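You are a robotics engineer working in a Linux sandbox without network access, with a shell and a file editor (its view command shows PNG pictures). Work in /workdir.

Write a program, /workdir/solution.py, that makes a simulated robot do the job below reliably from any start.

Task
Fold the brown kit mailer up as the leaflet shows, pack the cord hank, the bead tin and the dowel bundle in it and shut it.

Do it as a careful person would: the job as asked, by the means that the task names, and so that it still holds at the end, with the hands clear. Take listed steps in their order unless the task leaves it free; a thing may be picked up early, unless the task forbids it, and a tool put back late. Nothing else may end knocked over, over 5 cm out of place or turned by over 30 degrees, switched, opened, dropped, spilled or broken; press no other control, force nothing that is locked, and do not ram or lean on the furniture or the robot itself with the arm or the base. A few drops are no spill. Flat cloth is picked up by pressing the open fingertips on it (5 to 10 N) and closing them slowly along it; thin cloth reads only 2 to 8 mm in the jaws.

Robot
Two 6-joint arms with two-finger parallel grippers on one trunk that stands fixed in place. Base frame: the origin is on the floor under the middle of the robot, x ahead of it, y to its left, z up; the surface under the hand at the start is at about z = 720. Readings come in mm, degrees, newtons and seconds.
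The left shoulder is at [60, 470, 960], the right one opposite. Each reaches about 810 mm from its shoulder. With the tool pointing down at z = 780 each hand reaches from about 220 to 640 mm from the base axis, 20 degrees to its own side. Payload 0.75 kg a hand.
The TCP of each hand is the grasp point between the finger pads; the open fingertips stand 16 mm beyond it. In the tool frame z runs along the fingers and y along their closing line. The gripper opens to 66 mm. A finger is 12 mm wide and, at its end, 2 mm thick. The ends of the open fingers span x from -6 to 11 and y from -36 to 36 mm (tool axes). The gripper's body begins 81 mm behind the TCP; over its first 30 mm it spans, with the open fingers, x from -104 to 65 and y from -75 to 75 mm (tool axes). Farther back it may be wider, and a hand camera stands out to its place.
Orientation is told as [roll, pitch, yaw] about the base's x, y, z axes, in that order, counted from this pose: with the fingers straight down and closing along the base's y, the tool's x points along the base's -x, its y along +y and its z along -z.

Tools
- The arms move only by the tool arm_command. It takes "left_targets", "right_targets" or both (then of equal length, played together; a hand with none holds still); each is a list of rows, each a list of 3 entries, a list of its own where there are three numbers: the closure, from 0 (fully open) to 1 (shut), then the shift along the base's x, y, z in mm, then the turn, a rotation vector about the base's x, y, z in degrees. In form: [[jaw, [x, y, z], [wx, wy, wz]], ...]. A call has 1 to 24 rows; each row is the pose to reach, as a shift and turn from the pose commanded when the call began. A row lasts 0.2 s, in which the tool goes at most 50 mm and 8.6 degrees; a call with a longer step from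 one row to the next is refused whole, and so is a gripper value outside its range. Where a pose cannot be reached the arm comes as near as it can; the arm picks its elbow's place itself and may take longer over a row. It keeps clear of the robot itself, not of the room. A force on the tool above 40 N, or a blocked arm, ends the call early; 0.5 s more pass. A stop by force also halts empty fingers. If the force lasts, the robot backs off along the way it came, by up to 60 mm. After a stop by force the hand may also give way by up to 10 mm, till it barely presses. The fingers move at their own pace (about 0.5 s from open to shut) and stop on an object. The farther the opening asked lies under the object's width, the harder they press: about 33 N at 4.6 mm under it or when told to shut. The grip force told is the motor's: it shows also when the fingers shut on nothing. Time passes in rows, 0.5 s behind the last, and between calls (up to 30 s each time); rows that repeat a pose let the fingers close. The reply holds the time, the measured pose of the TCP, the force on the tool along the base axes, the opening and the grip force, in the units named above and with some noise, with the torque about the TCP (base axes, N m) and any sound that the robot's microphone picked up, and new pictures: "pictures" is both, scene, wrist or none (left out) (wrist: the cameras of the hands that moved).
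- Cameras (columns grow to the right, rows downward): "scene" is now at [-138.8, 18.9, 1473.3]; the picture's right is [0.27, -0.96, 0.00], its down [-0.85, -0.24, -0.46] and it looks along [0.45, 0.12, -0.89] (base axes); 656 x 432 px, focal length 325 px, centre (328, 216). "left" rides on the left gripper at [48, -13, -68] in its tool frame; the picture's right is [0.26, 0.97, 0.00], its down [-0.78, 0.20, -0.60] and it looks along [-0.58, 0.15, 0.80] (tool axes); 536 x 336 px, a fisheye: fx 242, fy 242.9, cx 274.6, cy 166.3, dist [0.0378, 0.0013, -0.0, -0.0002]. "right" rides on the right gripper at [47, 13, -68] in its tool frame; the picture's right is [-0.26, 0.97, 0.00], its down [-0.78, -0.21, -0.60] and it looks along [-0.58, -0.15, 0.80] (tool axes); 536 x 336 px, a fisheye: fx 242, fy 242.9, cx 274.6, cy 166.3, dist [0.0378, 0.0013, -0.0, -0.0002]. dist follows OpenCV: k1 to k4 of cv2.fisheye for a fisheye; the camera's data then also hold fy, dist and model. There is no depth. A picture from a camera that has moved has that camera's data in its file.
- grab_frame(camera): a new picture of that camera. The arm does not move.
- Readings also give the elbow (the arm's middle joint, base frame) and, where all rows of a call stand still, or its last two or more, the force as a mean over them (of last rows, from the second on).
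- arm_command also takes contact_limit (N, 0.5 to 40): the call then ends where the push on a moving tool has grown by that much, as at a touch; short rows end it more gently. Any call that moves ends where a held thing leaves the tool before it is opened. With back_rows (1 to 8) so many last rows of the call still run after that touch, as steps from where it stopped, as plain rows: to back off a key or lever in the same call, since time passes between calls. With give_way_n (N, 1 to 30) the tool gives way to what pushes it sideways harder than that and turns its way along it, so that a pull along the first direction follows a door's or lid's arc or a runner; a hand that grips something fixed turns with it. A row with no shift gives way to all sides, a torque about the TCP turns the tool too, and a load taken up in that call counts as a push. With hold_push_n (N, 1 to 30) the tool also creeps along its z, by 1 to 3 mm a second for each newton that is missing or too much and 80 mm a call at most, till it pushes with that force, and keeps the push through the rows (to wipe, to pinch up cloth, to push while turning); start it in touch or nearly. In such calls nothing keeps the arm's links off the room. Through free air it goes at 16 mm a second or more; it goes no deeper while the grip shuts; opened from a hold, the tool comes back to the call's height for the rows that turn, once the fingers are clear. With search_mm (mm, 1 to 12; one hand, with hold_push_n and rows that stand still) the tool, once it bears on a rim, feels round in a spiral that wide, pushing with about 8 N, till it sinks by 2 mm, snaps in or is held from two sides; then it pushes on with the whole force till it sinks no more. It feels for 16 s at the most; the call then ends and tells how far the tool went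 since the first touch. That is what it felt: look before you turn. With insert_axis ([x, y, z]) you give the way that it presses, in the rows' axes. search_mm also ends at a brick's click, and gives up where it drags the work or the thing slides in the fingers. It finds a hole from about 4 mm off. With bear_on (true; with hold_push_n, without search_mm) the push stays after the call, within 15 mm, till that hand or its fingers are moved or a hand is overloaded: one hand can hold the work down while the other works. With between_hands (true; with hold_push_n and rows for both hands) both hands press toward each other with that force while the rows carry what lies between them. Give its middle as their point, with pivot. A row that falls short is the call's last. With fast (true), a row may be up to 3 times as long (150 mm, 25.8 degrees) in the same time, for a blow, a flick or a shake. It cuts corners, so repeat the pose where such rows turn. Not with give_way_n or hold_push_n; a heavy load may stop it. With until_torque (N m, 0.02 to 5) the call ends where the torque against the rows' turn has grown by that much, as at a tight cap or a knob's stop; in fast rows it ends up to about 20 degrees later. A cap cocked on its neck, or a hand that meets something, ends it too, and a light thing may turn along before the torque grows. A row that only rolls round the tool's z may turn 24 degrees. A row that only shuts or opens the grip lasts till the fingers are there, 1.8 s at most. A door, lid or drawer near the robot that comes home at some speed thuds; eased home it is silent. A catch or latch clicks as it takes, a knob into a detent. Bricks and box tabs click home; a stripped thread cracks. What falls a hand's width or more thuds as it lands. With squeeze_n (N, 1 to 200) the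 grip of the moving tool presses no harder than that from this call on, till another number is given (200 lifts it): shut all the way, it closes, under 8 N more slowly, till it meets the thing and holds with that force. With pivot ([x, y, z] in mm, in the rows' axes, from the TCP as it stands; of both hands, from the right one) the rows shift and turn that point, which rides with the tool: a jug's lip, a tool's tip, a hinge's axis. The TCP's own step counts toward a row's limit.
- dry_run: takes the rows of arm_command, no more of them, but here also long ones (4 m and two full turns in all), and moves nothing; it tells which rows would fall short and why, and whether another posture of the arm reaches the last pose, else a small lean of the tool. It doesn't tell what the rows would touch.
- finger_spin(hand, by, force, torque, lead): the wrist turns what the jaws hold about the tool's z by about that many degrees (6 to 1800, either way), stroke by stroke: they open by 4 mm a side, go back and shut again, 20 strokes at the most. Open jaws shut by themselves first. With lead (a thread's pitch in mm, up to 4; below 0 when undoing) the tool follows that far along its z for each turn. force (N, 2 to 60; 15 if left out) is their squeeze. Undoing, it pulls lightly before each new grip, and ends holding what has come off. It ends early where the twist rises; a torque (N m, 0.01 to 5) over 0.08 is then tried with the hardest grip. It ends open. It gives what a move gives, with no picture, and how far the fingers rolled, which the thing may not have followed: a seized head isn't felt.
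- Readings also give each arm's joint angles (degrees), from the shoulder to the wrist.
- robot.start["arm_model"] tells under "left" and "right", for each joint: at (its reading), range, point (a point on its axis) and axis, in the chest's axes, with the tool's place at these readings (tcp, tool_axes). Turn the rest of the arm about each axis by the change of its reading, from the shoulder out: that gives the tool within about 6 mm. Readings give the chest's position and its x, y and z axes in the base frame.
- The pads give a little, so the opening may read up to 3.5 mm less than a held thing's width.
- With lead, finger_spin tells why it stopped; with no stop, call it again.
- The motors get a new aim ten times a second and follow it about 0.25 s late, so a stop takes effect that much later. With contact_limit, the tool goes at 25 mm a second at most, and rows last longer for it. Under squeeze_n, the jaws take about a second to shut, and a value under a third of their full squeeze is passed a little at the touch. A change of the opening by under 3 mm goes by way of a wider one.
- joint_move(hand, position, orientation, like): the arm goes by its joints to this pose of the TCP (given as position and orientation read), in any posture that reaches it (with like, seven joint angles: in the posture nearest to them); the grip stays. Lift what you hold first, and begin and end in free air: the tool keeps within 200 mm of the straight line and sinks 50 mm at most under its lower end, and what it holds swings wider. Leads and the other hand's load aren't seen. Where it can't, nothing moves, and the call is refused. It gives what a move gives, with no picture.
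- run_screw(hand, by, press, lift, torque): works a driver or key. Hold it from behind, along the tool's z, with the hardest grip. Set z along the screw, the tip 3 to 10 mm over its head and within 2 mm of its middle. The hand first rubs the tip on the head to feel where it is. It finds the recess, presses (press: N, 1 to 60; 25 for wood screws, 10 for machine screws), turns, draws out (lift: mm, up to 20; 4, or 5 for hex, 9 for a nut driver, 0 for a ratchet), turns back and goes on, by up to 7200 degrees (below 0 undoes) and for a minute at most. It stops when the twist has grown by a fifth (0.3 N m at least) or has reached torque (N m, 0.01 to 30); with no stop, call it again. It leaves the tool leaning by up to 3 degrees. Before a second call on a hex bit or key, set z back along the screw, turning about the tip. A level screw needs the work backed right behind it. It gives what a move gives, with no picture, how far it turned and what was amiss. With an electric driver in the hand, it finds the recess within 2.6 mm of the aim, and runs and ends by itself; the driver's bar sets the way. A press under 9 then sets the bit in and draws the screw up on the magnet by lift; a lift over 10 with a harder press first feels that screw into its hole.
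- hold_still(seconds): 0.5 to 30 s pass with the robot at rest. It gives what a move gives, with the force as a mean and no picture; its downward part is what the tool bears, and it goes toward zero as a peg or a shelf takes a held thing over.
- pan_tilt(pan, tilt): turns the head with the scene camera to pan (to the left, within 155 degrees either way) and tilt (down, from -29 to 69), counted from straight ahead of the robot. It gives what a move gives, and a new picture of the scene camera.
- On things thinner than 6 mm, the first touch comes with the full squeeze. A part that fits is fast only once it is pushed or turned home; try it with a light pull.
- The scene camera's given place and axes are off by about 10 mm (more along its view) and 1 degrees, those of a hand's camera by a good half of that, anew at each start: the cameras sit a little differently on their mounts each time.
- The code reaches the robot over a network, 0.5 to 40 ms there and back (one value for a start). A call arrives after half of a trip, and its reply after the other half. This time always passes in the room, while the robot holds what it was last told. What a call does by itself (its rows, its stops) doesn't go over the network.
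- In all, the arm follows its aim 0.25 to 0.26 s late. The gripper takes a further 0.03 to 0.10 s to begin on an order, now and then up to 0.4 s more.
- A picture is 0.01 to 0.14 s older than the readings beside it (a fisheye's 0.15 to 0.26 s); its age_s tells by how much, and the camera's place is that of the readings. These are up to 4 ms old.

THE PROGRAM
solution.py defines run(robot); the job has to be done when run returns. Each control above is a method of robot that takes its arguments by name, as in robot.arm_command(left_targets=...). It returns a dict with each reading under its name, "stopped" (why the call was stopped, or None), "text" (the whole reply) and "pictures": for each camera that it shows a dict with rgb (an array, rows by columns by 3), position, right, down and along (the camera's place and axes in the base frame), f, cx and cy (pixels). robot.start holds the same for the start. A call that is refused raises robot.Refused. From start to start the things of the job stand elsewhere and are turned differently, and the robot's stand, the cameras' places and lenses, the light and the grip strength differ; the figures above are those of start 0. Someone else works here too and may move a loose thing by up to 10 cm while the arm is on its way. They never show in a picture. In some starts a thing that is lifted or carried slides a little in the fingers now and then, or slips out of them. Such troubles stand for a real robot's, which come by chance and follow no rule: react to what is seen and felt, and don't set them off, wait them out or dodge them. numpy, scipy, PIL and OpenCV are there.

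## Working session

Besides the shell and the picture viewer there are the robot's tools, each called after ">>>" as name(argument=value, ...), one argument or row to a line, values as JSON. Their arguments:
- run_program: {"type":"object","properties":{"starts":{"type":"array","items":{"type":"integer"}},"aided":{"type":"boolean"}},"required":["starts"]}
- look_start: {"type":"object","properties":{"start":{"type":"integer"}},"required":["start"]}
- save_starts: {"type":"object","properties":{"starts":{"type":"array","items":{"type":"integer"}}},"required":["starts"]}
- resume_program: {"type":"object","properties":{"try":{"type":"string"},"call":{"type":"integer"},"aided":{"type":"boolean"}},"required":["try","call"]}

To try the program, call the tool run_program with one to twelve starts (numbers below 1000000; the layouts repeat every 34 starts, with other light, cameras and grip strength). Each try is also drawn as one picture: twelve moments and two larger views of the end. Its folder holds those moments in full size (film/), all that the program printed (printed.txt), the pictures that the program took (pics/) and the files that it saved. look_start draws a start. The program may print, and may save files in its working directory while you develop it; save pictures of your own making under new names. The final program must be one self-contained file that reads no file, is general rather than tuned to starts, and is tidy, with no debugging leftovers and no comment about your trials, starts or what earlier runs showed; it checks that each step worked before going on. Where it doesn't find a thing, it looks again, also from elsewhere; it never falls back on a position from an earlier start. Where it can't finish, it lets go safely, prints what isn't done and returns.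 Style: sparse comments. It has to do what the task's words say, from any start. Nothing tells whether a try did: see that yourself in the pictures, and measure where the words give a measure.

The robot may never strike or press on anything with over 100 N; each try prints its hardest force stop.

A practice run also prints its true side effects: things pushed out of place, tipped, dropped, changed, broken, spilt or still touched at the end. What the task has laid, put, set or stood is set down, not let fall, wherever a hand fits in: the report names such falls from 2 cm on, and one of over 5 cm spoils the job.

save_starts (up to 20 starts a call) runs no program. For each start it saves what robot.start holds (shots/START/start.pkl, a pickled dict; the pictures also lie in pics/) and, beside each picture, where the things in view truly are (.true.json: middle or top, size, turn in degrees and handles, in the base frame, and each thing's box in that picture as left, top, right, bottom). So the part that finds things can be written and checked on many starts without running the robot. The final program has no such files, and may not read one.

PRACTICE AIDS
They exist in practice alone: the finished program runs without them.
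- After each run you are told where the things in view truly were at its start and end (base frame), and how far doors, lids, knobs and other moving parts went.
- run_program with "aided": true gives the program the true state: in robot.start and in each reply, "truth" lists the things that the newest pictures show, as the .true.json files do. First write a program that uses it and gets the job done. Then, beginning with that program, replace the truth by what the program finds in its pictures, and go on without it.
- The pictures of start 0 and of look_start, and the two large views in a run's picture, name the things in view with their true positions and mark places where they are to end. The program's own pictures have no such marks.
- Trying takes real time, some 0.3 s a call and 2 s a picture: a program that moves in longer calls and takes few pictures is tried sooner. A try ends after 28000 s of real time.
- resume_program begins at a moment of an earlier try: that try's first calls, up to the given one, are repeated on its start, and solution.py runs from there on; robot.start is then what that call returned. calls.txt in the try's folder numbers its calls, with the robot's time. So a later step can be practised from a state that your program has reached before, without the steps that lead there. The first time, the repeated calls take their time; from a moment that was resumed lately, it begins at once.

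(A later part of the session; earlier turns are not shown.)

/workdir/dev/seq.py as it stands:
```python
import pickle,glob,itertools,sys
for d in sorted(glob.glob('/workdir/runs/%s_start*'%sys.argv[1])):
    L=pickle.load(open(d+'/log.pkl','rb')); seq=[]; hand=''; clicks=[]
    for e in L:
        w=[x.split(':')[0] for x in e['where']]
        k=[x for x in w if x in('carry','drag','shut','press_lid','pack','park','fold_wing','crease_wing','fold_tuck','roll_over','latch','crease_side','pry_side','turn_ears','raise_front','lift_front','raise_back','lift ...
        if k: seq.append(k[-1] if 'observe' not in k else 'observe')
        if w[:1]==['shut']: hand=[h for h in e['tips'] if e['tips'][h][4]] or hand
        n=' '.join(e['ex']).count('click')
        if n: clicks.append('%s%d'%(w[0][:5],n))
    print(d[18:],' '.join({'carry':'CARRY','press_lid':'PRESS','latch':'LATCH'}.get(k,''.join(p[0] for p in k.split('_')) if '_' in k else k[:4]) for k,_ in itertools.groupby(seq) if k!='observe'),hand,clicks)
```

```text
truly, at the end (base frame, mm): brown kit mailer left wall top middle [400.0, 74.0, 780.0], turned to 88.8 degrees (shut 90.0, open 0.0); brown kit mailer right wall top middle [407.0, -107.0, 780.0], turned to 89.8 degrees (shut 90.0, open 0.0); brown kit mailer left front ear middle [367.0, 72.0, 751.0], turned to 89.4 degrees (shut 90.0, open 0.0); brown kit mailer right front ear middle [374.0, -108.0, 751.0], turned to 89.4 degrees (shut 90.0, open 0.0); brown kit mailer left outer wall middle [400.0, 77.0, 751.0], turned to 89.5 degrees (shut 90.0, open 0.0); brown kit mailer left lid wing middle [401.0, 65.0, 756.0], turned to 92.2 degrees (shut 90.0, open 0.0); brown kit mailer left inner wall middle [400.0, 70.0, 751.0], turned to 90.4 degrees (shut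 90.0, open 0.0); brown kit mailer right lid wing middle [407.0, -98.0, 756.0], turned to 90.9 degrees (shut 90.0, open 0.0); brown kit mailer right outer wall middle [407.0, -110.0, 751.0], turned to 89.5 degrees (shut 90.0, open 0.0); brown kit mailer right inner wall middle [407.0, -103.0, 751.0], turned to 89.5 degrees (shut 90.0, open 0.0); brown kit mailer lid middle [404.0, -17.0, 777.0], turned to 91.2 degrees (shut 90.0, open 0.0); brown kit mailer front wall middle [346.0, -19.0, 750.0], turned to 83.9 degrees (shut 90.0, open 0.0); brown kit mailer tuck flap middle [352.0, -19.0, 749.0], turned to 88.2 degrees (shut 90.0, open 0.0); brown kit mailer back wall middle [457.0, -15.0, 751.0], turned to 91.3 degrees (shut 90.0, open 0.0); yellow cord peg middle [327.0, 317.0, 730.0], turned -90.0 degrees; yellow swag cord middle [239.0, 385.0, 724.0]
truly, parts that move: brown kit mailer right back ear turns from 90 (shut) to 0 (open) degrees: 0 at the start, -16.9 to 144.5 on the way, 89.5 at the end; brown kit mailer right outer wall turns from 90 (shut) to 0 (open) degrees: -0 at the start, -1.7 to 91.1 on the way, 89.5 at the end; brown kit mailer right wall top turns from 90 (shut) to 0 (open) degrees: 0 at the start, -0.9 to 92.6 on the way, 89.8 at the end; brown kit mailer right inner wall turns from 90 (shut) to 0 (open) degrees: 0 at the start, 0 to 101.3 on the way, 89.5 at the end; brown kit mailer right lid wing turns from 90 (shut) to 0 (open) degrees: 0 at the start, -20.3 to 153.4 on the way, 90.9 at the end; brown kit mailer back wall turns from 90 (shut) to 0 (open) degrees: -0 at the start, -0.1 to 98.2 on the way, 91.3 at the end; brown kit mailer right front ear turns from 90 (shut) to 0 (open) degrees: -0 at the start, -7.2 to 151.7 on the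 way, 89.4 at the end; brown kit mailer left back ear turns from 90 (shut) to 0 (open) degrees: 0 at the start, -16.9 to 146.2 on the way, 89.4 at the end

start 325: the program ran to its end; ended at 1244 s after 499 calls; force stops 0; side effects: none; picture: runs/087_start325/film.png
truly, at the start (base frame, mm): brown kit mailer middle [298.0, 55.0, 721.0], turned -116.0 degrees; cord hank middle [529.0, 265.0, 730.0], turned -61.0 degrees; brown kit mailer inside top [302.0, 53.0, 723.0], turned -116.0 degrees; bead tin middle [440.0, 331.0, 730.0], turned -54.0 degrees; dowel bundle middle [344.0, -212.0, 728.0], turned 89.0 degrees; brown kit mailer back wall middle [373.0, 18.0, 721.0], turned to -0.0 degrees (shut 90.0, open 0.0); green cord peg middle [492.0, 418.0, 730.0], turned -90.0 degrees; brown kit mailer right back ear middle [321.0, -83.0, 721.0], turned to 0.0 degrees (shut 90.0, open 0.0); brown kit mailer left inner wall middle [381.0, 222.0, 721.0], turned to 0.0 degrees (shut 90.0, open 0.0); brown kit mailer lid middle [445.0, -18.0, 721.0], turned to -0.0 degrees (shut 90.0, open 0.0); brown kit mailer right lid wing middle [400.0, -111.0, 721.0], turned to 0.0 degrees (shut 90.0, open 0.0); brown kit mailer right outer wall middle [244.0, -55.0, 721.0], turned to -0.0 degrees (shut 90.0, open 0.0); brown kit mailer left wall top middle [367.0, 194.0, 721.0], turned to 0.0 degrees (shut 90.0, open 0.0); yellow cord peg middle [327.0, 367.0, 730.0], turned -90.0 degrees; brown kit mailer right wall top middle [229.0, -84.0, 721.0], turned to 0.0 degrees (shut 90.0, open 0.0); green swag cord middle [422.0, 460.0, 725.0]
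truly, at the end (base frame, mm): brown kit mailer left wall top middle [391.0, 111.0, 779.0], turned to 91.5 degrees (shut 90.0, open 0.0); brown kit mailer right wall top middle [397.0, -69.0, 779.0], turned to 90.9 degrees (shut 90.0, open 0.0); brown kit mailer left front ear middle [358.0, 110.0, 751.0], turned to 89.4 degrees (shut 90.0, open 0.0); brown kit mailer right front ear middle [364.0, -70.0, 751.0], turned to 89.4 degrees (shut 90.0, open 0.0); brown kit mailer left lid wing middle [392.0, 103.0, 756.0], turned to 91.2 degrees (shut 90.0, open 0.0); brown kit mailer left outer wall middle [391.0, 115.0, 751.0], turned to 89.5 degrees (shut 90.0, open 0.0); brown kit mailer left inner wall middle [391.0, 108.0, 751.0], turned to 87.8 degrees (shut 90.0, open 0.0); brown kit mailer right outer wall middle [397.0, -72.0, 751.0], turned to 89.5 degrees (shut 90.0, open 0.0); brown kit mailer right lid wing middle [397.0, -59.0, 756.0], turned to 94.5 degrees (shut 90.0, open 0.0); brown kit mailer right inner wall middle [397.0, -65.0, 751.0], turned to 88.4 degrees (shut 90.0, open 0.0); brown kit mailer lid middle [394.0, 21.0, 777.0], turned to 91.2 degrees (shut 90.0, open 0.0); brown kit mailer front wall middle [337.0, 19.0, 750.0], turned to 84.3 degrees (shut 90.0, open 0.0); brown kit mailer tuck flap middle [342.0, 20.0, 749.0], turned to 88.2 degrees (shut 90.0, open 0.0); brown kit mailer back wall middle [447.0, 23.0, 751.0], turned to 91.3 degrees (shut 90.0, open 0.0); yellow cord peg middle [327.0, 367.0, 730.0], turned -90.0 degrees; yellow swag cord middle [239.0, 435.0, 724.0]
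truly, parts that move: brown kit mailer back wall turns from 90 (shut) to 0 (open) degrees: -0 at the start, -0 to 93.8 on the way, 91.3 at the end; brown kit mailer right back ear turns from 90 (shut) to 0 (open) degrees: 0 at the start, -17.8 to 144.8 on the way, 89.5 at the end; brown kit mailer left inner wall turns from 90 (shut) to 0 (open) degrees: 0 at the start, 0 to 97.6 on the way, 87.8 at the end; brown kit mailer lid turns from 90 (shut) to 0 (open) degrees: -0 at the start, -5.3 to 91.2 on the way, 91.2 at the end; brown kit mailer right lid wing turns from 90 (shut) to 0 (open) degrees: 0 at the start, -11.9 to 159.4 on the way, 94.5 at the end; brown kit mailer right outer wall turns from 90 (shut) to 0 (open) degrees: -0 at the start, -2 to 90.5 on the way, 89.5 at the end; brown kit mailer left wall top turns from 90 (shut) to 0 (open) degrees: 0 at the start, -0.9 to 97.8 on the way, 91.5 at the end; brown kit mailer right wall top turns from 90 (shut) to 0 (open) degrees: 0 at the start, -0.7 to 98.2 on the way, 90.9 at the end

start 327: the program ran to its end; ended at 1218 s after 483 calls; force stops 0; side effects: none; picture: runs/087_start327/film.png
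truly, at the start (base frame, mm): brown kit mailer middle [315.0, -25.0, 721.0], turned -100.0 degrees; cord hank middle [464.0, 184.0, 730.0], turned 1.0 degrees; brown kit mailer inside top [319.0, -26.0, 723.0], turned -100.0 degrees; bead tin middle [563.0, 276.0, 730.0], turned 22.0 degrees; dowel bundle middle [330.0, -298.0, 728.0], turned -32.0 degrees; brown kit mailer left inner wall middle [347.0, 159.0, 721.0], turned to 0.0 degrees (shut 90.0, open 0.0); brown kit mailer left wall top middle [341.0, 128.0, 721.0], turned to 0.0 degrees (shut 90.0, open 0.0); yellow cord peg middle [327.0, 367.0, 730.0], turned -90.0 degrees; brown kit mailer left outer wall middle [336.0, 96.0, 721.0], turned to -0.0 degrees (shut 90.0, open 0.0); brown kit mailer left back ear middle [415.0, 73.0, 721.0], turned to 0.0 degrees (shut 90.0, open 0.0); brown kit mailer front wall middle [234.0, -11.0, 721.0], turned to 0.0 degrees (shut 90.0, open 0.0); brown kit mailer right front ear middle [216.0, -123.0, 721.0], turned to -0.0 degrees (shut 90.0, open 0.0); brown kit mailer right outer wall middle [295.0, -146.0, 721.0], turned to -0.0 degrees (shut 90.0, open 0.0); green cord peg middle [492.0, 418.0, 730.0], turned -90.0 degrees; brown kit mailer right wall top middle [289.0, -178.0, 721.0], turned to 0.0 degrees (shut 90.0, open 0.0); brown kit mailer left front ear middle [254.0, 101.0, 721.0], turned to -0.0 degrees (shut 90.0, open 0.0)
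truly, at the end (base frame, mm): brown kit mailer right wall top middle [391.0, -101.0, 779.0], turned to 91.5 degrees (shut 90.0, open 0.0); brown kit mailer left wall top middle [384.0, 79.0, 780.0], turned to 90.3 degrees (shut 90.0, open 0.0); brown kit mailer right front ear middle [358.0, -102.0, 751.0], turned to 89.6 degrees (shut 90.0, open 0.0); brown kit mailer left front ear middle [351.0, 78.0, 751.0], turned to 89.4 degrees (shut 90.0, open 0.0); brown kit mailer right lid wing middle [391.0, -93.0, 756.0], turned to 91.2 degrees (shut 90.0, open 0.0); brown kit mailer left lid wing middle [385.0, 71.0, 756.0], turned to 89.2 degrees (shut 90.0, open 0.0); brown kit mailer left outer wall middle [384.0, 82.0, 751.0], turned to 89.5 degrees (shut 90.0, open 0.0); brown kit mailer right outer wall middle [391.0, -105.0, 751.0], turned to 89.5 degrees (shut 90.0, open 0.0); brown kit mailer right inner wall middle [391.0, -97.0, 751.0], turned to 87.8 degrees (shut 90.0, open 0.0); brown kit mailer left inner wall middle [385.0, 75.0, 751.0], turned to 89.0 degrees (shut 90.0, open 0.0); brown kit mailer lid middle [388.0, -11.0, 777.0], turned to 91.2 degrees (shut 90.0, open 0.0); brown kit mailer front wall middle [331.0, -13.0, 750.0], turned to 84.2 degrees (shut 90.0, open 0.0); brown kit mailer tuck flap middle [336.0, -13.0, 749.0], turned to 88.2 degrees (shut 90.0, open 0.0); brown kit mailer back wall middle [441.0, -9.0, 751.0], turned to 91.3 degrees (shut 90.0, open 0.0); yellow cord peg middle [327.0, 367.0, 730.0], turned -90.0 degrees; yellow swag cord middle [239.0, 435.0, 724.0]
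truly, parts that move: brown kit mailer left inner wall turns from 90 (shut) to 0 (open) degrees: 0 at the start, 0 to 109.5 on the way, 89 at the end; brown kit mailer left wall top turns from 90 (shut) to 0 (open) degrees: 0 at the start, -0.8 to 94.3 on the way, 90.3 at the end; brown kit mailer left outer wall turns from 90 (shut) to 0 (open) degrees: -0 at the start, -0.6 to 90.8 on the way, 89.5 at the end; brown kit mailer left back ear turns from 90 (shut) to 0 (open) degrees: 0 at the start, -17.9 to 146.9 on the way, 89.4 at the end; brown kit mailer front wall turns from 90 (shut) to 0 (open) degrees: 0 at the start, 0 to 142 on the way, 84.2 at the end; brown kit mailer right front ear turns from 90 (shut) to 0 (open) degrees: -0 at the start, -13.7 to 156.4 on the way, 89.6 at the end; brown kit mailer right outer wall turns from 90 (shut) to 0 (open) degrees: -0 at the start, -1.1 to 90.9 on the way, 89.5 at the end; brown kit mailer right wall top turns from 90 (shut) to 0 (open) degrees: 0 at the start, -1 to 94.8 on the way, 91.5 at the end

start 328: the program ran to its end; ended at 1164 s after 480 calls; force stops 1, the hardest at 40 N; side effects: none; picture: runs/087_start328/film.png
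truly, at the start (base frame, mm): brown kit mailer middle [255.0, 64.0, 721.0], turned -98.0 degrees; cord hank middle [516.0, 271.0, 730.0], turned 108.0 degrees; brown kit mailer inside top [259.0, 63.0, 723.0], turned -98.0 degrees; bead tin middle [438.0, 381.0, 730.0], turned 69.0 degrees; dowel bundle middle [486.0, -170.0, 728.0], turned 23.0 degrees; brown kit mailer right back ear middle [320.0, -60.0, 721.0], turned to 0.0 degrees (shut 90.0, open 0.0); brown kit mailer right outer wall middle [238.0, -57.0, 721.0], turned to -0.0 degrees (shut 90.0, open 0.0); brown kit mailer left inner wall middle [282.0, 249.0, 721.0], turned to 0.0 degrees (shut 90.0, open 0.0); brown kit mailer back wall middle [338.0, 52.0, 721.0], turned to -0.0 degrees (shut 90.0, open 0.0); brown kit mailer left back ear middle [352.0, 165.0, 721.0], turned to 0.0 degrees (shut 90.0, open 0.0); brown kit mailer right wall top middle [233.0, -89.0, 721.0], turned to 0.0 degrees (shut 90.0, open 0.0); brown kit mailer left wall top middle [277.0, 217.0, 721.0], turned to 0.0 degrees (shut 90.0, open 0.0); brown kit mailer left lid wing middle [433.0, 143.0, 721.0], turned to 0.0 degrees (shut 90.0, open 0.0); brown kit mailer right inner wall middle [229.0, -121.0, 721.0], turned to 0.0 degrees (shut 90.0, open 0.0); yellow cord peg middle [327.0, 467.0, 730.0], turned -90.0 degrees; brown kit mailer right lid wing middle [404.0, -61.0, 721.0], turned to 0.0 degrees (shut 90.0, open 0.0)
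truly, at the end (base frame, mm): brown kit mailer left wall top middle [378.0, 107.0, 779.0], turned to 92.8 degrees (shut 90.0, open 0.0); brown kit mailer right wall top middle [383.0, -73.0, 779.0], turned to 90.6 degrees (shut 90.0, open 0.0); brown kit mailer left front ear middle [345.0, 106.0, 751.0], turned to 89.4 degrees (shut 90.0, open 0.0); brown kit mailer right front ear middle [350.0, -74.0, 751.0], turned to 89.5 degrees (shut 90.0, open 0.0); brown kit mailer left outer wall middle [378.0, 111.0, 751.0], turned to 89.5 degrees (shut 90.0, open 0.0); brown kit mailer left lid wing middle [379.0, 98.0, 756.0], turned to 93.9 degrees (shut 90.0, open 0.0); brown kit mailer left inner wall middle [378.0, 104.0, 751.0], turned to 86.5 degrees (shut 90.0, open 0.0); brown kit mailer right lid wing middle [384.0, -63.0, 756.0], turned to 93.7 degrees (shut 90.0, open 0.0); brown kit mailer right outer wall middle [383.0, -76.0, 751.0], turned to 89.5 degrees (shut 90.0, open 0.0); brown kit mailer right inner wall middle [383.0, -69.0, 751.0], turned to 88.7 degrees (shut 90.0, open 0.0); brown kit mailer lid middle [381.0, 17.0, 777.0], turned to 91.2 degrees (shut 90.0, open 0.0); brown kit mailer front wall middle [324.0, 16.0, 750.0], turned to 84.6 degrees (shut 90.0, open 0.0); brown kit mailer tuck flap middle [329.0, 16.0, 749.0], turned to 88.2 degrees (shut 90.0, open 0.0); brown kit mailer back wall middle [434.0, 19.0, 751.0], turned to 91.3 degrees (shut 90.0, open 0.0); yellow cord peg middle [327.0, 467.0, 730.0], turned -90.0 degrees; yellow swag cord middle [239.0, 535.0, 724.0]
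truly, parts that move: brown kit mailer right back ear turns from 90 (shut) to 0 (open) degrees: 0 at the start, -17.7 to 147.9 on the way, 89.4 at the end; brown kit mailer right outer wall turns from 90 (shut) to 0 (open) degrees: -0 at the start, -0.8 to 90.8 on the way, 89.5 at the end; brown kit mailer left inner wall turns from 90 (shut) to 0 (open) degrees: 0 at the start, 0 to 102.6 on the way, 86.5 at the end; brown kit mailer back wall turns from 90 (shut) to 0 (open) degrees: -0 at the start, -0 to 95 on the way, 91.3 at the end; brown kit mailer left back ear turns from 90 (shut) to 0 (open) degrees: 0 at the start, -17.7 to 147.2 on the way, 89.4 at the end; brown kit mailer right wall top turns from 90 (shut) to 0 (open) degrees: 0 at the start, -0.8 to 95.4 on the way, 90.6 at the end; brown kit mailer left wall top turns from 90 (shut) to 0 (open) degrees: 0 at the start, -0.9 to 95.3 on the way, 92.8 at the end; brown kit mailer left lid wing turns from 90 (shut) to 0 (open) degrees: 0 at the start, 0 to 158.4 on the way, 93.9 at the end

start 330: the program ran to its end; ended at 1125 s after 460 calls; force stops 0; side effects: none; picture: runs/087_start330/film.png
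truly, at the start (base frame, mm): brown kit mailer middle [319.0, -47.0, 721.0], turned -97.0 degrees; cord hank middle [490.0, 165.0, 730.0], turned -179.0 degrees; brown kit mailer inside top [323.0, -47.0, 723.0], turned -97.0 degrees; bead tin middle [565.0, 242.0, 730.0], turned -82.0 degrees; dowel bundle middle [395.0, -361.0, 728.0], turned -21.0 degrees; brown kit mailer right outer wall middle [304.0, -169.0, 721.0], turned to -0.0 degrees (shut 90.0, open 0.0); brown kit mailer left inner wall middle [342.0, 138.0, 721.0], turned to 0.0 degrees (shut 90.0, open 0.0); brown kit mailer left wall top middle [338.0, 107.0, 721.0], turned to 0.0 degrees (shut 90.0, open 0.0); brown kit mailer right wall top middle [300.0, -201.0, 721.0], turned to 0.0 degrees (shut 90.0, open 0.0); brown kit mailer right back ear middle [386.0, -170.0, 721.0], turned to 0.0 degrees (shut 90.0, open 0.0); brown kit mailer left outer wall middle [334.0, 75.0, 721.0], turned to -0.0 degrees (shut 90.0, open 0.0); brown kit mailer right inner wall middle [296.0, -232.0, 721.0], turned to 0.0 degrees (shut 90.0, open 0.0); brown kit mailer right front ear middle [224.0, -150.0, 721.0], turned to -0.0 degrees (shut 90.0, open 0.0); brown kit mailer left front ear middle [252.0, 76.0, 721.0], turned to -0.0 degrees (shut 90.0, open 0.0); brown kit mailer left back ear middle [414.0, 56.0, 721.0], turned to 0.0 degrees (shut 90.0, open 0.0); brown kit mailer back wall middle [402.0, -57.0, 721.0], turned to -0.0 degrees (shut 90.0, open 0.0)
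truly, at the end (base frame, mm): brown kit mailer left wall top middle [415.0, 80.0, 779.0], turned to 90.5 degrees (shut 90.0, open 0.0); brown kit mailer right wall top middle [419.0, -101.0, 780.0], turned to 90.1 degrees (shut 90.0, open 0.0); brown kit mailer left front ear middle [382.0, 79.0, 751.0], turned to 89.4 degrees (shut 90.0, open 0.0); brown kit mailer right front ear middle [385.0, -101.0, 751.0], turned to 89.6 degrees (shut 90.0, open 0.0); brown kit mailer left outer wall middle [415.0, 83.0, 751.0], turned to 89.5 degrees (shut 90.0, open 0.0); brown kit mailer left lid wing middle [416.0, 70.0, 756.0], turned to 92.8 degrees (shut 90.0, open 0.0); brown kit mailer left inner wall middle [415.0, 76.0, 751.0], turned to 88.8 degrees (shut 90.0, open 0.0); brown kit mailer right outer wall middle [419.0, -104.0, 751.0], turned to 89.5 degrees (shut 90.0, open 0.0); brown kit mailer right lid wing middle [419.0, -92.0, 756.0], turned to 92.3 degrees (shut 90.0, open 0.0); brown kit mailer right inner wall middle [419.0, -97.0, 751.0], turned to 89.2 degrees (shut 90.0, open 0.0); brown kit mailer lid middle [417.0, -10.0, 777.0], turned to 91.3 degrees (shut 90.0, open 0.0); brown kit mailer front wall middle [360.0, -12.0, 750.0], turned to 84.1 degrees (shut 90.0, open 0.0); brown kit mailer tuck flap middle [366.0, -11.0, 749.0], turned to 88.1 degrees (shut 90.0, open 0.0); brown kit mailer back wall middle [470.0, -10.0, 751.0], turned to 91.2 degrees (shut 90.0, open 0.0); yellow cord peg middle [327.0, 367.0, 730.0], turned -90.0 degrees; yellow swag cord middle [239.0, 435.0, 724.0]
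truly, parts that move: brown kit mailer right outer wall turns from 90 (shut) to 0 (open) degrees: -0 at the start, -1 to 90.5 on the way, 89.5 at the end; brown kit mailer left inner wall turns from 90 (shut) to 0 (open) degrees: 0 at the start, 0 to 109.5 on the way, 88.8 at the end; brown kit mailer left wall top turns from 90 (shut) to 0 (open) degrees: 0 at the start, -0.8 to 97.2 on the way, 90.5 at the end; brown kit mailer right wall top turns from 90 (shut) to 0 (open) degrees: 0 at the start, -0.8 to 98.2 on the way, 90.1 at the end; brown kit mailer right back ear turns from 90 (shut) to 0 (open) degrees: 0 at the start, -19 to 146.6 on the way, 89.5 at the end; brown kit mailer left outer wall turns from 90 (shut) to 0 (open) degrees: -0 at the start, -0.4 to 90.6 on the way, 89.5 at the end; brown kit mailer right inner wall turns from 90 (shut) to 0 (open) degrees: 0 at the start, 0 to 109.1 on the way, 89.2 at the end; brown kit mailer right front ear turns from 90 (shut) to 0 (open) degrees: -0 at the start, -17.4 to 149.6 on the way, 89.6 at the end

start 331: the program ran to its end; ended at 1147 s after 459 calls; force stops 0; side effects: none; picture: runs/087_start331/film.png
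truly, at the start (base frame, mm): brown kit mailer middle [284.0, -128.0, 721.0], turned -68.0 degrees; cord hank middle [343.0, 106.0, 730.0], turned 11.0 degrees; brown kit mailer inside top [288.0, -126.0, 723.0], turned -68.0 degrees; bead tin middle [357.0, 203.0, 730.0], turned 9.0 degrees; dowel bundle middle [443.0, -347.0, 728.0], turned -121.0 degrees; brown kit mailer right inner wall middle [355.0, -301.0, 721.0], turned to 0.0 degrees (shut 90.0, open 0.0); brown kit mailer left lid wing middle [398.0, 30.0, 721.0], turned to 0.0 degrees (shut 90.0, open 0.0); brown kit mailer left back ear middle [317.0, 8.0, 721.0], turned to 0.0 degrees (shut 90.0, open 0.0); brown kit mailer right wall top middle [343.0, -271.0, 721.0], turned to 0.0 degrees (shut 90.0, open 0.0); brown kit mailer right back ear middle [403.0, -202.0, 721.0], turned to 0.0 degrees (shut 90.0, open 0.0); brown kit mailer right outer wall middle [331.0, -241.0, 721.0], turned to -0.0 degrees (shut 90.0, open 0.0); brown kit mailer left inner wall middle [214.0, 45.0, 721.0], turned to 0.0 degrees (shut 90.0, open 0.0); brown kit mailer left wall top middle [226.0, 15.0, 721.0], turned to 0.0 degrees (shut 90.0, open 0.0); brown kit mailer left outer wall middle [238.0, -15.0, 721.0], turned to -0.0 degrees (shut 90.0, open 0.0); brown kit mailer right lid wing middle [476.0, -161.0, 721.0], turned to 0.0 degrees (shut 90.0, open 0.0); brown kit mailer right front ear middle [252.0, -264.0, 721.0], turned to -0.0 degrees (shut 90.0, open 0.0)
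truly, at the end (base frame, mm): brown kit mailer right wall top middle [403.0, -106.0, 779.0], turned to 90.7 degrees (shut 90.0, open 0.0); brown kit mailer left wall top middle [405.0, 74.0, 780.0], turned to 90.2 degrees (shut 90.0, open 0.0); brown kit mailer right front ear middle [370.0, -106.0, 751.0], turned to 89.4 degrees (shut 90.0, open 0.0); brown kit mailer left front ear middle [372.0, 74.0, 751.0], turned to 89.4 degrees (shut 90.0, open 0.0); brown kit mailer right lid wing middle [404.0, -98.0, 756.0], turned to 91.2 degrees (shut 90.0, open 0.0); brown kit mailer right outer wall middle [403.0, -110.0, 751.0], turned to 89.5 degrees (shut 90.0, open 0.0); brown kit mailer right inner wall middle [403.0, -103.0, 751.0], turned to 88.6 degrees (shut 90.0, open 0.0); brown kit mailer left lid wing middle [405.0, 65.0, 756.0], turned to 91.0 degrees (shut 90.0, open 0.0); brown kit mailer left outer wall middle [405.0, 77.0, 751.0], turned to 89.5 degrees (shut 90.0, open 0.0); brown kit mailer left inner wall middle [405.0, 70.0, 751.0], turned to 89.1 degrees (shut 90.0, open 0.0); brown kit mailer lid middle [404.0, -16.0, 777.0], turned to 91.2 degrees (shut 90.0, open 0.0); brown kit mailer front wall middle [347.0, -16.0, 750.0], turned to 84.1 degrees (shut 90.0, open 0.0); brown kit mailer tuck flap middle [352.0, -16.0, 749.0], turned to 88.2 degrees (shut 90.0, open 0.0); brown kit mailer back wall middle [457.0, -17.0, 751.0], turned to 91.3 degrees (shut 90.0, open 0.0); yellow cord peg middle [327.0, 317.0, 730.0], turned -90.0 degrees; yellow swag cord middle [239.0, 385.0, 724.0]
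truly, parts that move: brown kit mailer right inner wall turns from 90 (shut) to 0 (open) degrees: 0 at the start, 0 to 105 on the way, 88.6 at the end; brown kit mailer left lid wing turns from 90 (shut) to 0 (open) degrees: 0 at the start, -1.8 to 153.6 on the way, 91 at the end; brown kit mailer left back ear turns from 90 (shut) to 0 (open) degrees: 0 at the start, -18.3 to 147.4 on the way, 89.5 at the end; brown kit mailer right wall top turns from 90 (shut) to 0 (open) degrees: 0 at the start, -0.9 to 96.9 on the way, 90.7 at the end; brown kit mailer right back ear turns from 90 (shut) to 0 (open) degrees: 0 at the start, -18.3 to 144.4 on the way, 89.4 at the end; brown kit mailer right outer wall turns from 90 (shut) to 0 (open) degrees: -0 at the start, -0.1 to 90.6 on the way, 89.5 at the end; brown kit mailer left inner wall turns from 90 (shut) to 0 (open) degrees: 0 at the start, 0 to 102.8 on the way, 89.1 at the end; brown kit mailer left wall top turns from 90 (shut) to 0 (open) degrees: 0 at the start, -0.7 to 96 on the way, 90.2 at the end

start 332: the program ran to its end; ended at 1202 s after 485 calls; force stops 0; side effects: none; picture: runs/087_start332/film.png
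truly, at the start (base frame, mm): brown kit mailer middle [314.0, 117.0, 721.0], turned -109.0 degrees; cord hank middle [503.0, 351.0, 730.0], turned -163.0 degrees; brown kit mailer inside top [318.0, 115.0, 723.0], turned -109.0 degrees; bead tin middle [530.0, 276.0, 730.0], turned 162.0 degrees; dowel bundle middle [463.0, -222.0, 728.0], turned 103.0 degrees; brown kit mailer right wall top middle [263.0, -30.0, 721.0], turned to 0.0 degrees (shut 90.0, open 0.0); brown kit mailer right inner wall middle [253.0, -60.0, 721.0], turned to 0.0 degrees (shut 90.0, open 0.0); brown kit mailer right outer wall middle [274.0, 1.0, 721.0], turned to -0.0 degrees (shut 90.0, open 0.0); brown kit mailer right back ear middle [354.0, -18.0, 721.0], turned to 0.0 degrees (shut 90.0, open 0.0); brown kit mailer right front ear middle [200.0, 36.0, 721.0], turned to -0.0 degrees (shut 90.0, open 0.0); brown kit mailer right lid wing middle [436.0, -35.0, 721.0], turned to 0.0 degrees (shut 90.0, open 0.0); brown kit mailer back wall middle [393.0, 89.0, 721.0], turned to -0.0 degrees (shut 90.0, open 0.0); brown kit mailer front wall middle [236.0, 144.0, 721.0], turned to 0.0 degrees (shut 90.0, open 0.0); brown kit mailer lid middle [469.0, 62.0, 721.0], turned to -0.0 degrees (shut 90.0, open 0.0); yellow cord peg middle [377.0, 467.0, 730.0], turned -90.0 degrees; brown kit mailer tuck flap middle [543.0, 37.0, 721.0], turned to -0.0 degrees (shut 90.0, open 0.0)
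truly, at the end (base frame, mm): brown kit mailer left wall top middle [395.0, 105.0, 780.0], turned to 88.3 degrees (shut 90.0, open 0.0); brown kit mailer right wall top middle [403.0, -75.0, 780.0], turned to 88.4 degrees (shut 90.0, open 0.0); brown kit mailer left front ear middle [361.0, 103.0, 752.0], turned to 89.4 degrees (shut 90.0, open 0.0); brown kit mailer right front ear middle [370.0, -77.0, 752.0], turned to 89.4 degrees (shut 90.0, open 0.0); brown kit mailer left outer wall middle [395.0, 108.0, 751.0], turned to 89.5 degrees (shut 90.0, open 0.0); brown kit mailer left lid wing middle [396.0, 96.0, 756.0], turned to 92.3 degrees (shut 90.0, open 0.0); brown kit mailer left inner wall middle [395.0, 101.0, 751.0], turned to 91.0 degrees (shut 90.0, open 0.0); brown kit mailer right outer wall middle [404.0, -79.0, 751.0], turned to 89.5 degrees (shut 90.0, open 0.0); brown kit mailer right lid wing middle [403.0, -65.0, 756.0], turned to 94.3 degrees (shut 90.0, open 0.0); brown kit mailer right inner wall middle [403.0, -71.0, 751.0], turned to 90.9 degrees (shut 90.0, open 0.0); brown kit mailer lid middle [399.0, 15.0, 777.0], turned to 91.2 degrees (shut 90.0, open 0.0); brown kit mailer front wall middle [342.0, 12.0, 750.0], turned to 83.8 degrees (shut 90.0, open 0.0); brown kit mailer tuck flap middle [348.0, 12.0, 749.0], turned to 88.2 degrees (shut 90.0, open 0.0); brown kit mailer back wall middle [452.0, 17.0, 751.0], turned to 91.3 degrees (shut 90.0, open 0.0); yellow cord peg middle [377.0, 467.0, 730.0], turned -90.0 degrees; yellow swag cord middle [289.0, 535.0, 724.0]
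truly, parts that move: brown kit mailer right wall top turns from 90 (shut) to 0 (open) degrees: 0 at the start, -0.6 to 96.4 on the way, 88.4 at the end; brown kit mailer right inner wall turns from 90 (shut) to 0 (open) degrees: 0 at the start, 0 to 109.4 on the way, 90.9 at the end; brown kit mailer right outer wall turns from 90 (shut) to 0 (open) degrees: -0 at the start, -0.8 to 90.7 on the way, 89.5 at the end; brown kit mailer right back ear turns from 90 (shut) to 0 (open) degrees: 0 at the start, -17 to 146 on the way, 89.5 at the end; brown kit mailer right front ear turns from 90 (shut) to 0 (open) degrees: -0 at the start, -12.6 to 145.3 on the way, 89.4 at the end; brown kit mailer right lid wing turns from 90 (shut) to 0 (open) degrees: 0 at the start, -19.6 to 159 on the way, 94.3 at the end; brown kit mailer back wall turns from 90 (shut) to 0 (open) degrees: -0 at the start, -0 to 93.9 on the way, 91.3 at the end; brown kit mailer front wall turns from 90 (shut) to 0 (open) degrees: 0 at the start, 0 to 141.7 on the way, 83.8 at the end

start 333: the program ran to its end; ended at 1237 s after 480 calls; force stops 0; side effects: none; picture: runs/087_start333/film.png
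truly, at the start (base frame, mm): brown kit mailer middle [324.0, 98.0, 721.0], turned -89.0 degrees; cord hank middle [582.0, 289.0, 730.0], turned 117.0 degrees; brown kit mailer inside top [328.0, 98.0, 723.0], turned -89.0 degrees; bead tin middle [391.0, 367.0, 730.0], turned -117.0 degrees; dowel bundle middle [530.0, -124.0, 728.0], turned 70.0 degrees; brown kit mailer right front ear middle [245.0, -17.0, 721.0], turned to -0.0 degrees (shut 90.0, open 0.0); brown kit mailer right outer wall middle [326.0, -24.0, 721.0], turned to -0.0 degrees (shut 90.0, open 0.0); brown kit mailer right wall top middle [327.0, -57.0, 721.0], turned to 0.0 degrees (shut 90.0, open 0.0); brown kit mailer right inner wall middle [328.0, -88.0, 721.0], turned to 0.0 degrees (shut 90.0, open 0.0); brown kit mailer left inner wall middle [321.0, 285.0, 721.0], turned to 0.0 degrees (shut 90.0, open 0.0); brown kit mailer left wall top middle [322.0, 253.0, 721.0], turned to 0.0 degrees (shut 90.0, open 0.0); brown kit mailer right back ear middle [408.0, -14.0, 721.0], turned to 0.0 degrees (shut 90.0, open 0.0); brown kit mailer front wall middle [242.0, 97.0, 721.0], turned to 0.0 degrees (shut 90.0, open 0.0); brown kit mailer left outer wall middle [322.0, 221.0, 721.0], turned to -0.0 degrees (shut 90.0, open 0.0); brown kit mailer left back ear middle [404.0, 213.0, 721.0], turned to 0.0 degrees (shut 90.0, open 0.0); brown kit mailer back wall middle [408.0, 100.0, 721.0], turned to -0.0 degrees (shut 90.0, open 0.0)
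truly, at the end (base frame, mm): brown kit mailer right wall top middle [399.0, -78.0, 780.0], turned to 87.8 degrees (shut 90.0, open 0.0); brown kit mailer left wall top middle [405.0, 102.0, 779.0], turned to 93.2 degrees (shut 90.0, open 0.0); brown kit mailer left front ear middle [372.0, 103.0, 751.0], turned to 89.4 degrees (shut 90.0, open 0.0); brown kit mailer right front ear middle [366.0, -77.0, 751.0], turned to 89.5 degrees (shut 90.0, open 0.0); brown kit mailer left lid wing middle [405.0, 94.0, 756.0], turned to 90.2 degrees (shut 90.0, open 0.0); brown kit mailer left outer wall middle [405.0, 105.0, 751.0], turned to 89.5 degrees (shut 90.0, open 0.0); brown kit mailer right outer wall middle [399.0, -82.0, 751.0], turned to 89.5 degrees (shut 90.0, open 0.0); brown kit mailer right lid wing middle [400.0, -70.0, 756.0], turned to 91.2 degrees (shut 90.0, open 0.0); brown kit mailer left inner wall middle [405.0, 98.0, 751.0], turned to 86.1 degrees (shut 90.0, open 0.0); brown kit mailer right inner wall middle [399.0, -74.0, 751.0], turned to 91.5 degrees (shut 90.0, open 0.0); brown kit mailer lid middle [402.0, 12.0, 777.0], turned to 91.2 degrees (shut 90.0, open 0.0); brown kit mailer front wall middle [345.0, 14.0, 750.0], turned to 84.9 degrees (shut 90.0, open 0.0); brown kit mailer tuck flap middle [350.0, 14.0, 749.0], turned to 88.2 degrees (shut 90.0, open 0.0); brown kit mailer back wall middle [455.0, 10.0, 751.0], turned to 91.3 degrees (shut 90.0, open 0.0); yellow cord peg middle [377.0, 467.0, 730.0], turned -90.0 degrees; yellow swag cord middle [289.0, 535.0, 724.0]
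truly, parts that move: brown kit mailer right front ear turns from 90 (shut) to 0 (open) degrees: -0 at the start, -24 to 151.4 on the way, 89.5 at the end; brown kit mailer right outer wall turns from 90 (shut) to 0 (open) degrees: -0 at the start, -9.3 to 90.5 on the way, 89.5 at the end; brown kit mailer right wall top turns from 90 (shut) to 0 (open) degrees: 0 at the start, -0.8 to 97 on the way, 87.8 at the end; brown kit mailer right inner wall turns from 90 (shut) to 0 (open) degrees: 0 at the start, 0 to 109.5 on the way, 91.5 at the end; brown kit mailer left inner wall turns from 90 (shut) to 0 (open) degrees: 0 at the start, 0 to 109.2 on the way, 86.1 at the end; brown kit mailer left wall top turns from 90 (shut) to 0 (open) degrees: 0 at the start, -0.8 to 97.6 on the way, 93.2 at the end; brown kit mailer right back ear turns from 90 (shut) to 0 (open) degrees: 0 at the start, -18.6 to 141.9 on the way, 89.5 at the end; brown kit mailer front wall turns from 90 (shut) to 0 (open) degrees: 0 at the start, 0 to 146.4 on the way, 84.9 at the end

start 334: the program ran to its end; ended at 1441 s after 664 calls; force stops 0; side effects: none; picture: runs/087_start334/film.png
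truly, at the start (base frame, mm): brown kit mailer middle [326.0, 22.0, 721.0], turned -55.0 degrees; cord hank middle [483.0, 303.0, 730.0], turned -61.0 degrees; brown kit mailer inside top [330.0, 24.0, 723.0], turned -55.0 degrees; bead tin middle [403.0, 270.0, 730.0], turned 175.0 degrees; dowel bundle middle [526.0, -211.0, 728.0], turned -119.0 degrees; brown kit mailer left lid wing middle [402.0, 202.0, 721.0], turned to 0.0 degrees (shut 90.0, open 0.0); brown kit mailer left back ear middle [328.0, 162.0, 721.0], turned to 0.0 degrees (shut 90.0, open 0.0); brown kit mailer left wall top middle [237.0, 149.0, 721.0], turned to 0.0 degrees (shut 90.0, open 0.0); brown kit mailer left inner wall middle [219.0, 175.0, 721.0], turned to 0.0 degrees (shut 90.0, open 0.0); brown kit mailer left outer wall middle [256.0, 122.0, 721.0], turned to -0.0 degrees (shut 90.0, open 0.0); yellow cord peg middle [327.0, 417.0, 730.0], turned -90.0 degrees; brown kit mailer lid middle [461.0, 117.0, 721.0], turned to -0.0 degrees (shut 90.0, open 0.0); brown kit mailer back wall middle [394.0, 70.0, 721.0], turned to -0.0 degrees (shut 90.0, open 0.0); brown kit mailer front wall middle [259.0, -26.0, 721.0], turned to 0.0 degrees (shut 90.0, open 0.0); brown kit mailer right front ear middle [325.0, -118.0, 721.0], turned to -0.0 degrees (shut 90.0, open 0.0); brown kit mailer tuck flap middle [524.0, 162.0, 721.0], turned to -0.0 degrees (shut 90.0, open 0.0)
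truly, at the end (base frame, mm): brown kit mailer middle [384.0, 11.0, 721.0], turned -91.0 degrees; cord hank middle [481.0, 326.0, 730.0], turned -91.0 degrees; brown kit mailer inside top [388.0, 11.0, 723.0], turned -91.0 degrees; bead tin middle [408.0, 306.0, 730.0], turned 176.0 degrees; dowel bundle middle [522.0, -286.0, 728.0], turned -136.0 degrees; brown kit mailer left lid wing middle [443.0, 114.0, 830.0], turned to 0.3 degrees (shut 90.0, open 0.0); brown kit mailer right lid wing middle [423.0, -82.0, 828.0], turned to 59.1 degrees (shut 90.0, open 0.0); brown kit mailer right wall top middle [382.0, -114.0, 773.0], turned to 34.6 degrees (shut 90.0, open 0.0); brown kit mailer right inner wall middle [383.0, -86.0, 782.0], turned to 77.4 degrees (shut 90.0, open 0.0); brown kit mailer left front ear middle [351.0, 105.0, 752.0], turned to 83.0 degrees (shut 90.0, open 0.0); brown kit mailer right front ear middle [348.0, -78.0, 752.0], turned to 89.2 degrees (shut 90.0, open 0.0); brown kit mailer tuck flap middle [430.0, 11.0, 907.0], turned to -0.4 degrees (shut 90.0, open 0.0); brown kit mailer right outer wall middle [382.0, -98.0, 746.0], turned to 56.4 degrees (shut 90.0, open 0.0); brown kit mailer left back ear middle [422.0, 104.0, 754.0], turned to 83.4 degrees (shut 90.0, open 0.0); brown kit mailer right back ear middle [420.0, -83.0, 753.0], turned to 79.6 degrees (shut 90.0, open 0.0); brown kit mailer left wall top middle [386.0, 166.0, 722.0], turned to 0.5 degrees (shut 90.0, open 0.0)
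truly, parts that move: brown kit mailer left lid wing turns from 90 (shut) to 0 (open) degrees: 0 at the start, 0 to 0.6 on the way, 0.3 at the end; brown kit mailer left back ear turns from 90 (shut) to 0 (open) degrees: 0 at the start, -18.5 to 142.1 on the way, 83.4 at the end; brown kit mailer left wall top turns from 90 (shut) to 0 (open) degrees: 0 at the start, -0.9 to 1.4 on the way, 0.5 at the end; brown kit mailer left inner wall turns from 90 (shut) to 0 (open) degrees: 0 at the start, 0 to 1 on the way, 0.6 at the end; brown kit mailer left outer wall turns from 90 (shut) to 0 (open) degrees: -0 at the start, -0.1 to 2 on the way, 0.3 at the end; brown kit mailer lid turns from 90 (shut) to 0 (open) degrees: -0 at the start, -0.7 to 53.4 on the way, 21.7 at the end; brown kit mailer back wall turns from 90 (shut) to 0 (open) degrees: -0 at the start, -0.1 to 97.7 on the way, 73.5 at the end; brown kit mailer front wall turns from 90 (shut) to 0 (open) degrees: 0 at the start, 0 to 142.2 on the way, 81.9 at the end

start 335: the program ran to its end; ended at 1246 s after 510 calls; force stops 0; side effects: none; picture: runs/087_start335/film.png
truly, at the start (base frame, mm): brown kit mailer middle [320.0, 11.0, 721.0], turned -120.0 degrees; cord hank middle [424.0, 289.0, 730.0], turned -149.0 degrees; brown kit mailer inside top [324.0, 9.0, 723.0], turned -120.0 degrees; bead tin middle [257.0, 243.0, 730.0], turned -170.0 degrees; dowel bundle middle [370.0, -285.0, 728.0], turned 78.0 degrees; brown kit mailer left inner wall middle [415.0, 172.0, 721.0], turned to 0.0 degrees (shut 90.0, open 0.0); brown kit mailer left wall top middle [398.0, 145.0, 721.0], turned to 0.0 degrees (shut 90.0, open 0.0); brown kit mailer left outer wall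 middle [382.0, 117.0, 721.0], turned to -0.0 degrees (shut 90.0, open 0.0); brown kit mailer left front ear middle [307.0, 150.0, 721.0], turned to -0.0 degrees (shut 90.0, open 0.0); brown kit mailer right back ear middle [334.0, -129.0, 721.0], turned to 0.0 degrees (shut 90.0, open 0.0); brown kit mailer right outer wall middle [259.0, -95.0, 721.0], turned to -0.0 degrees (shut 90.0, open 0.0); brown kit mailer left back ear middle [448.0, 68.0, 721.0], turned to 0.0 degrees (shut 90.0, open 0.0); brown kit mailer right wall top middle [242.0, -123.0, 721.0], turned to 0.0 degrees (shut 90.0, open 0.0); brown kit mailer right lid wing middle [411.0, -162.0, 721.0], turned to 0.0 degrees (shut 90.0, open 0.0); brown kit mailer back wall middle [392.0, -31.0, 721.0], turned to -0.0 degrees (shut 90.0, open 0.0); brown kit mailer right inner wall middle [226.0, -150.0, 721.0], turned to 0.0 degrees (shut 90.0, open 0.0)
truly, at the end (base frame, mm): brown kit mailer left wall top middle [396.0, 113.0, 780.0], turned to 89.3 degrees (shut 90.0, open 0.0); brown kit mailer right wall top middle [395.0, -68.0, 780.0], turned to 86.2 degrees (shut 90.0, open 0.0); brown kit mailer left front ear middle [362.0, 113.0, 752.0], turned to 89.4 degrees (shut 90.0, open 0.0); brown kit mailer right front ear middle [361.0, -68.0, 752.0], turned to 89.4 degrees (shut 90.0, open 0.0); brown kit mailer left outer wall middle [396.0, 116.0, 751.0], turned to 89.5 degrees (shut 90.0, open 0.0); brown kit mailer left lid wing middle [400.0, 104.0, 756.0], turned to 92.2 degrees (shut 90.0, open 0.0); brown kit mailer left inner wall middle [396.0, 109.0, 751.0], turned to 89.9 degrees (shut 90.0, open 0.0); brown kit mailer right outer wall middle [395.0, -71.0, 751.0], turned to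 89.5 degrees (shut 90.0, open 0.0); brown kit mailer right lid wing middle [399.0, -60.0, 756.0], turned to 88.9 degrees (shut 90.0, open 0.0); brown kit mailer right inner wall middle [395.0, -64.0, 751.0], turned to 93.0 degrees (shut 90.0, open 0.0); brown kit mailer lid middle [399.0, 22.0, 777.0], turned to 95.3 degrees (shut 90.0, open 0.0); brown kit mailer front wall middle [338.0, 23.0, 750.0], turned to 83.9 degrees (shut 90.0, open 0.0); brown kit mailer tuck flap middle [346.0, 23.0, 749.0], turned to 83.6 degrees (shut 90.0, open 0.0); brown kit mailer back wall middle [451.0, 22.0, 751.0], turned to 87.2 degrees (shut 90.0, open 0.0); yellow cord peg middle [327.0, 417.0, 730.0], turned -90.0 degrees; yellow swag cord middle [239.0, 485.0, 724.0]
truly, parts that move: brown kit mailer left inner wall turns from 90 (shut) to 0 (open) degrees: 0 at the start, 0 to 109.1 on the way, 89.9 at the end; brown kit mailer left wall top turns from 90 (shut) to 0 (open) degrees: 0 at the start, -0.9 to 91 on the way, 89.3 at the end; brown kit mailer left outer wall turns from 90 (shut) to 0 (open) degrees: -0 at the start, -0.9 to 90.6 on the way, 89.5 at the end; brown kit mailer left front ear turns from 90 (shut) to 0 (open) degrees: -0 at the start, -10.7 to 150.2 on the way, 89.4 at the end; brown kit mailer right back ear turns from 90 (shut) to 0 (open) degrees: 0 at the start, -18.1 to 143.2 on the way, 89.4 at the end; brown kit mailer right outer wall turns from 90 (shut) to 0 (open) degrees: -0 at the start, -0.3 to 90.6 on the way, 89.5 at the end; brown kit mailer left back ear turns from 90 (shut) to 0 (open) degrees: 0 at the start, -18.1 to 143.8 on the way, 89.4 at the end; brown kit mailer right wall top turns from 90 (shut) to 0 (open) degrees: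 0 at the start, -0.7 to 93.9 on the way, 86.2 at the end
```

```bash
cd /workdir; python3 dev/seq.py 087; grep -E 'PRINT|GAVE|CRASH' runs/087_*/out.txt | cut -c10-170; cut -c1-190 runs/087_start334/out.txt | sed -n 1,70p; python3 dev/near.py 087
```

```text
start322 park drag ll drag rb lf rf te te ps cs ro ps cs ro pack pack pack ft cw fw cw fw shut ['left'] ['latch2', 'latch2']
start323 park drag ll drag rb lf rf te te ps cs ro ps cs ro ro pack pack pack CARRY ft cw fw cw fw shut ['left'] ['latch2', 'latch2']
start324 park drag ll drag rb lf rf te te ps cs ro ps cs ro pack pack pack ft cw fw cw fw shut ['left'] ['latch2', 'latch2']
start325 park park drag drag ll drag rb lf rf rf te te ps cs ro ps cs ro pack pack pack ft cw fw cw fw shut ['left'] ['latch2', 'latch2']
start327 park drag ll drag rb lf rf te te ps cs ro ps cs ro pack pack pack pack ft cw fw cw fw shut ['left'] ['latch2', 'latch2']
start328 park drag ll drag rb lf rf te te ps ps cs ro ps cs ro pack pack pack ft cw fw cw fw shut ['left'] ['latch2', 'latch2']
start330 park drag ll drag rb lf rf te te ps cs ro ps cs ro pack pack pack ft cw fw cw fw shut ['left'] ['latch2', 'latch2']
start331 park drag ll drag rb lf rf te te ps cs ro ps cs ro pack pack pack ft cw fw cw fw shut ['right'] ['latch2', 'latch2']
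start332 park drag ll drag rb lf rf te te ps cs ro ro ps cs ro pack pack pack pack ft cw fw cw fw shut ['left'] ['latch2', 'latch2']
start333 park drag ll drag rb lf rf rf te te ps cs ro ps cs ro pack pack pack ft cw fw cw fw shut ['left'] ['latch2', 'latch2']
start334 park drag drag ll drag ll drag rb lf rf te te CARRY ps cs ro CARRY ro CARRY ro ro CARRY ro ro CARRY ro CARRY ro CARRY ro CARRY ro  []
start335 park drag drag ll drag rb lf rf te te ps cs ro ro ps cs ro pack pack pack ft cw fw cw fw shut ['left'] ['latch2', 'latch2']
start323/out.txt:PRINT move the bead tin out of the way: the bead tin is not in the fingers
start325/out.txt:PRINT move the dowel bundle out of the way: the dowel bundle is not in the fingers
start327/out.txt:PRINT pack the bead tin: the bead tin is not in the fingers
start328/out.txt:PRINT roll the right wall: stopped in row 4 (left hand): the force on the tool passed its limit at 40 N (the readings are from after the stop); 
start332/out.txt:PRINT pack the cord hank: the cord hank is not in the fingers
start334/out.txt:PRINT raise the back wall: a place is out of the right hand's reach
start334/out.txt:GAVE UP could not roll the right wall
== find the mailer and the things  call 0 clock 0 real 0
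calibrated [331.7  28.6  35.8] shift [4.7 6.6 0.8]
 22 search 9 bead 0.92 [  -1.   11. -176.] cord 0.81 [ -8.  10. 182.] dowe 0.70 [  9.   0. 180.]
== clear the table  call 22 clock 52 real 66
 23 locate dowel bundle [ 538. -204.   62.] [ 530.7 -204.4 -118.2]
 38 locate cord hank [481. 318. 120.] [487.7 309.6 -60.2]
 50 locate bead tin [403. 283.   0.] [407.7 276.6 175.8]
== raise the front and back walls  call 61 clock 110 real 109
 71 seen [325.   0.   6.]  s0.92 
 81 seen [321.   7.   2.]  s0.92 
114 seen [326.   5.   5.]  s0.93 B=5(2) Lid=-4 rW=39(40)
125 seen [321.   9.   1.]  s0.92 
138 seen [321.   8.   1.]  s0.81 B=37(32) Lid=-5(8) rW=42(40)
148 seen [398.   9.   0.]  s0.78 
PRINT raise the back wall: a place is out of the right hand's reach
164 seen [398.   9.  -0.]  s0.82 B=85 Lid=10(8) rW=40(40)
192 seen [398.  10.   1.]  s0.84 F=49(48) rFE=22(20)
208 seen [401.  11.   2.]  s0.88 F=84(85) lFE=-1(-0) rFE=-2(-2)
== turn in the ears  call 208 clock 476 real 515
229 seen [401.  11.   2.]  s0.91 F=81(82) B=69(68) rFE=94(89) rBE=76(80)
251 seen [404.   3.   4.]  s0.95 F=83(82) B=79(79) lFE=82(84) lBE=82(85)
267 seen [410.   4.   7.]  s0.94 F=86(85) B=80(80)
== roll the side walls  call 267 clock 666 real 715
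278 seen [401.  10.  -1.]  s0.93 
294 seen [405.   7.  -3.]  s0.91 rO=4(0) rT=1(12) rI=9(2)
308 seen [405.   9.  -3.]  s0.89 rO=64(67) rT=32(36) rI=28(18)
   !! 316 ['lift:1057', 'unpin:1053', 'roll_over:1441'] ['stopped in row 2 (right hand): the held thing left the tool; the commanded pose is now the measured one']
   !! 317 ['lift:1057', 'unpin:1053', 'roll_over:1441'] ['stopped in row 3 (right hand): the held thing left the tool; the commanded pose is now the measured one']
338 seen [403.  15.  -5.]  s0.91 rO=50(52) rT=53(32) rI=45(66)
350 seen [403.  10.   2.]  s0.90 rT=53(32) rI=46(66)
378 seen [392.  17.   6.]  s0.93 rO=54(56) rT=50(34) rI=57(75)
388 seen [397.  12.  -1.]  s0.93 rT=49(33) rI=58(74)
416 seen [403.  17.  -1.]  s0.92 rO=57(58) rT=63(34) rI=47(77)
444 seen [380.  13.   3.]  s0.95 rO=55(56) rT=60(34) rI=50(76)
454 seen [395.  10.  -1.]  s0.93 rFE=99(89) rT=58(34) rI=52(76)
482 seen [395.  16.  -0.]  s0.94 rFE=99(89) rO=57(58) rT=57(35) rI=54(76)
510 seen [390.  23.   3.]  s0.92 rFE=100(89) rO=56(57) rT=44(35) rI=65(77)
520 seen [395.   9.  -1.]  s0.93 rFE=99(89) rT=44(35) rI=66(77)
548 seen [385.   4.  -5.]  s0.93 rFE=99(89) rO=56(57) rT=60(35) rI=52(78)
558 seen [402.  13.   3.]  s0.95 rFE=99(89) rT=58(35) rI=55(77)
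587 seen [393.   3.   6.]  s0.94 rFE=98(89) rO=56(58) rT=57(35) rI=54(77)
598 seen [395.  10.  -1.]  s0.93 rFE=99(89) rT=55(34) rI=56(77)
626 seen [388.  15.   3.]  s0.95 rFE=99(89) rO=55(57) rT=54(35) rI=57(77)
636 seen [395.   9.  -1.]  s0.94 rFE=100(89) rT=52(35) rI=59(77)
664 seen [387.  18.   0.]  s0.94 rFE=101(89) rO=56(56) rT=53(35) rI=58(77)
GAVE UP could not roll the right wall
087_start322 
087_start323 
087_start324 
087_start325 
087_start327 
087_start328 
087_start330 
087_start331 
087_start332 
087_start333 
087_start334 
087_start335 
square_walls 12 [(22, '332', 186), (23, '324', 196), (24, '322', 211), (24, '323', 201), (24, '324', 197), (24, '327', 200), (24, '327', 201), (24, '330', 185)]
roll_over 45 [(9, '334', 489), (9, '334', 643), (10, '334', 461), (10, '334', 566), (11, '330', 230), (11, '333', 254), (11, '334', 316), (11, '334', 357)]
```

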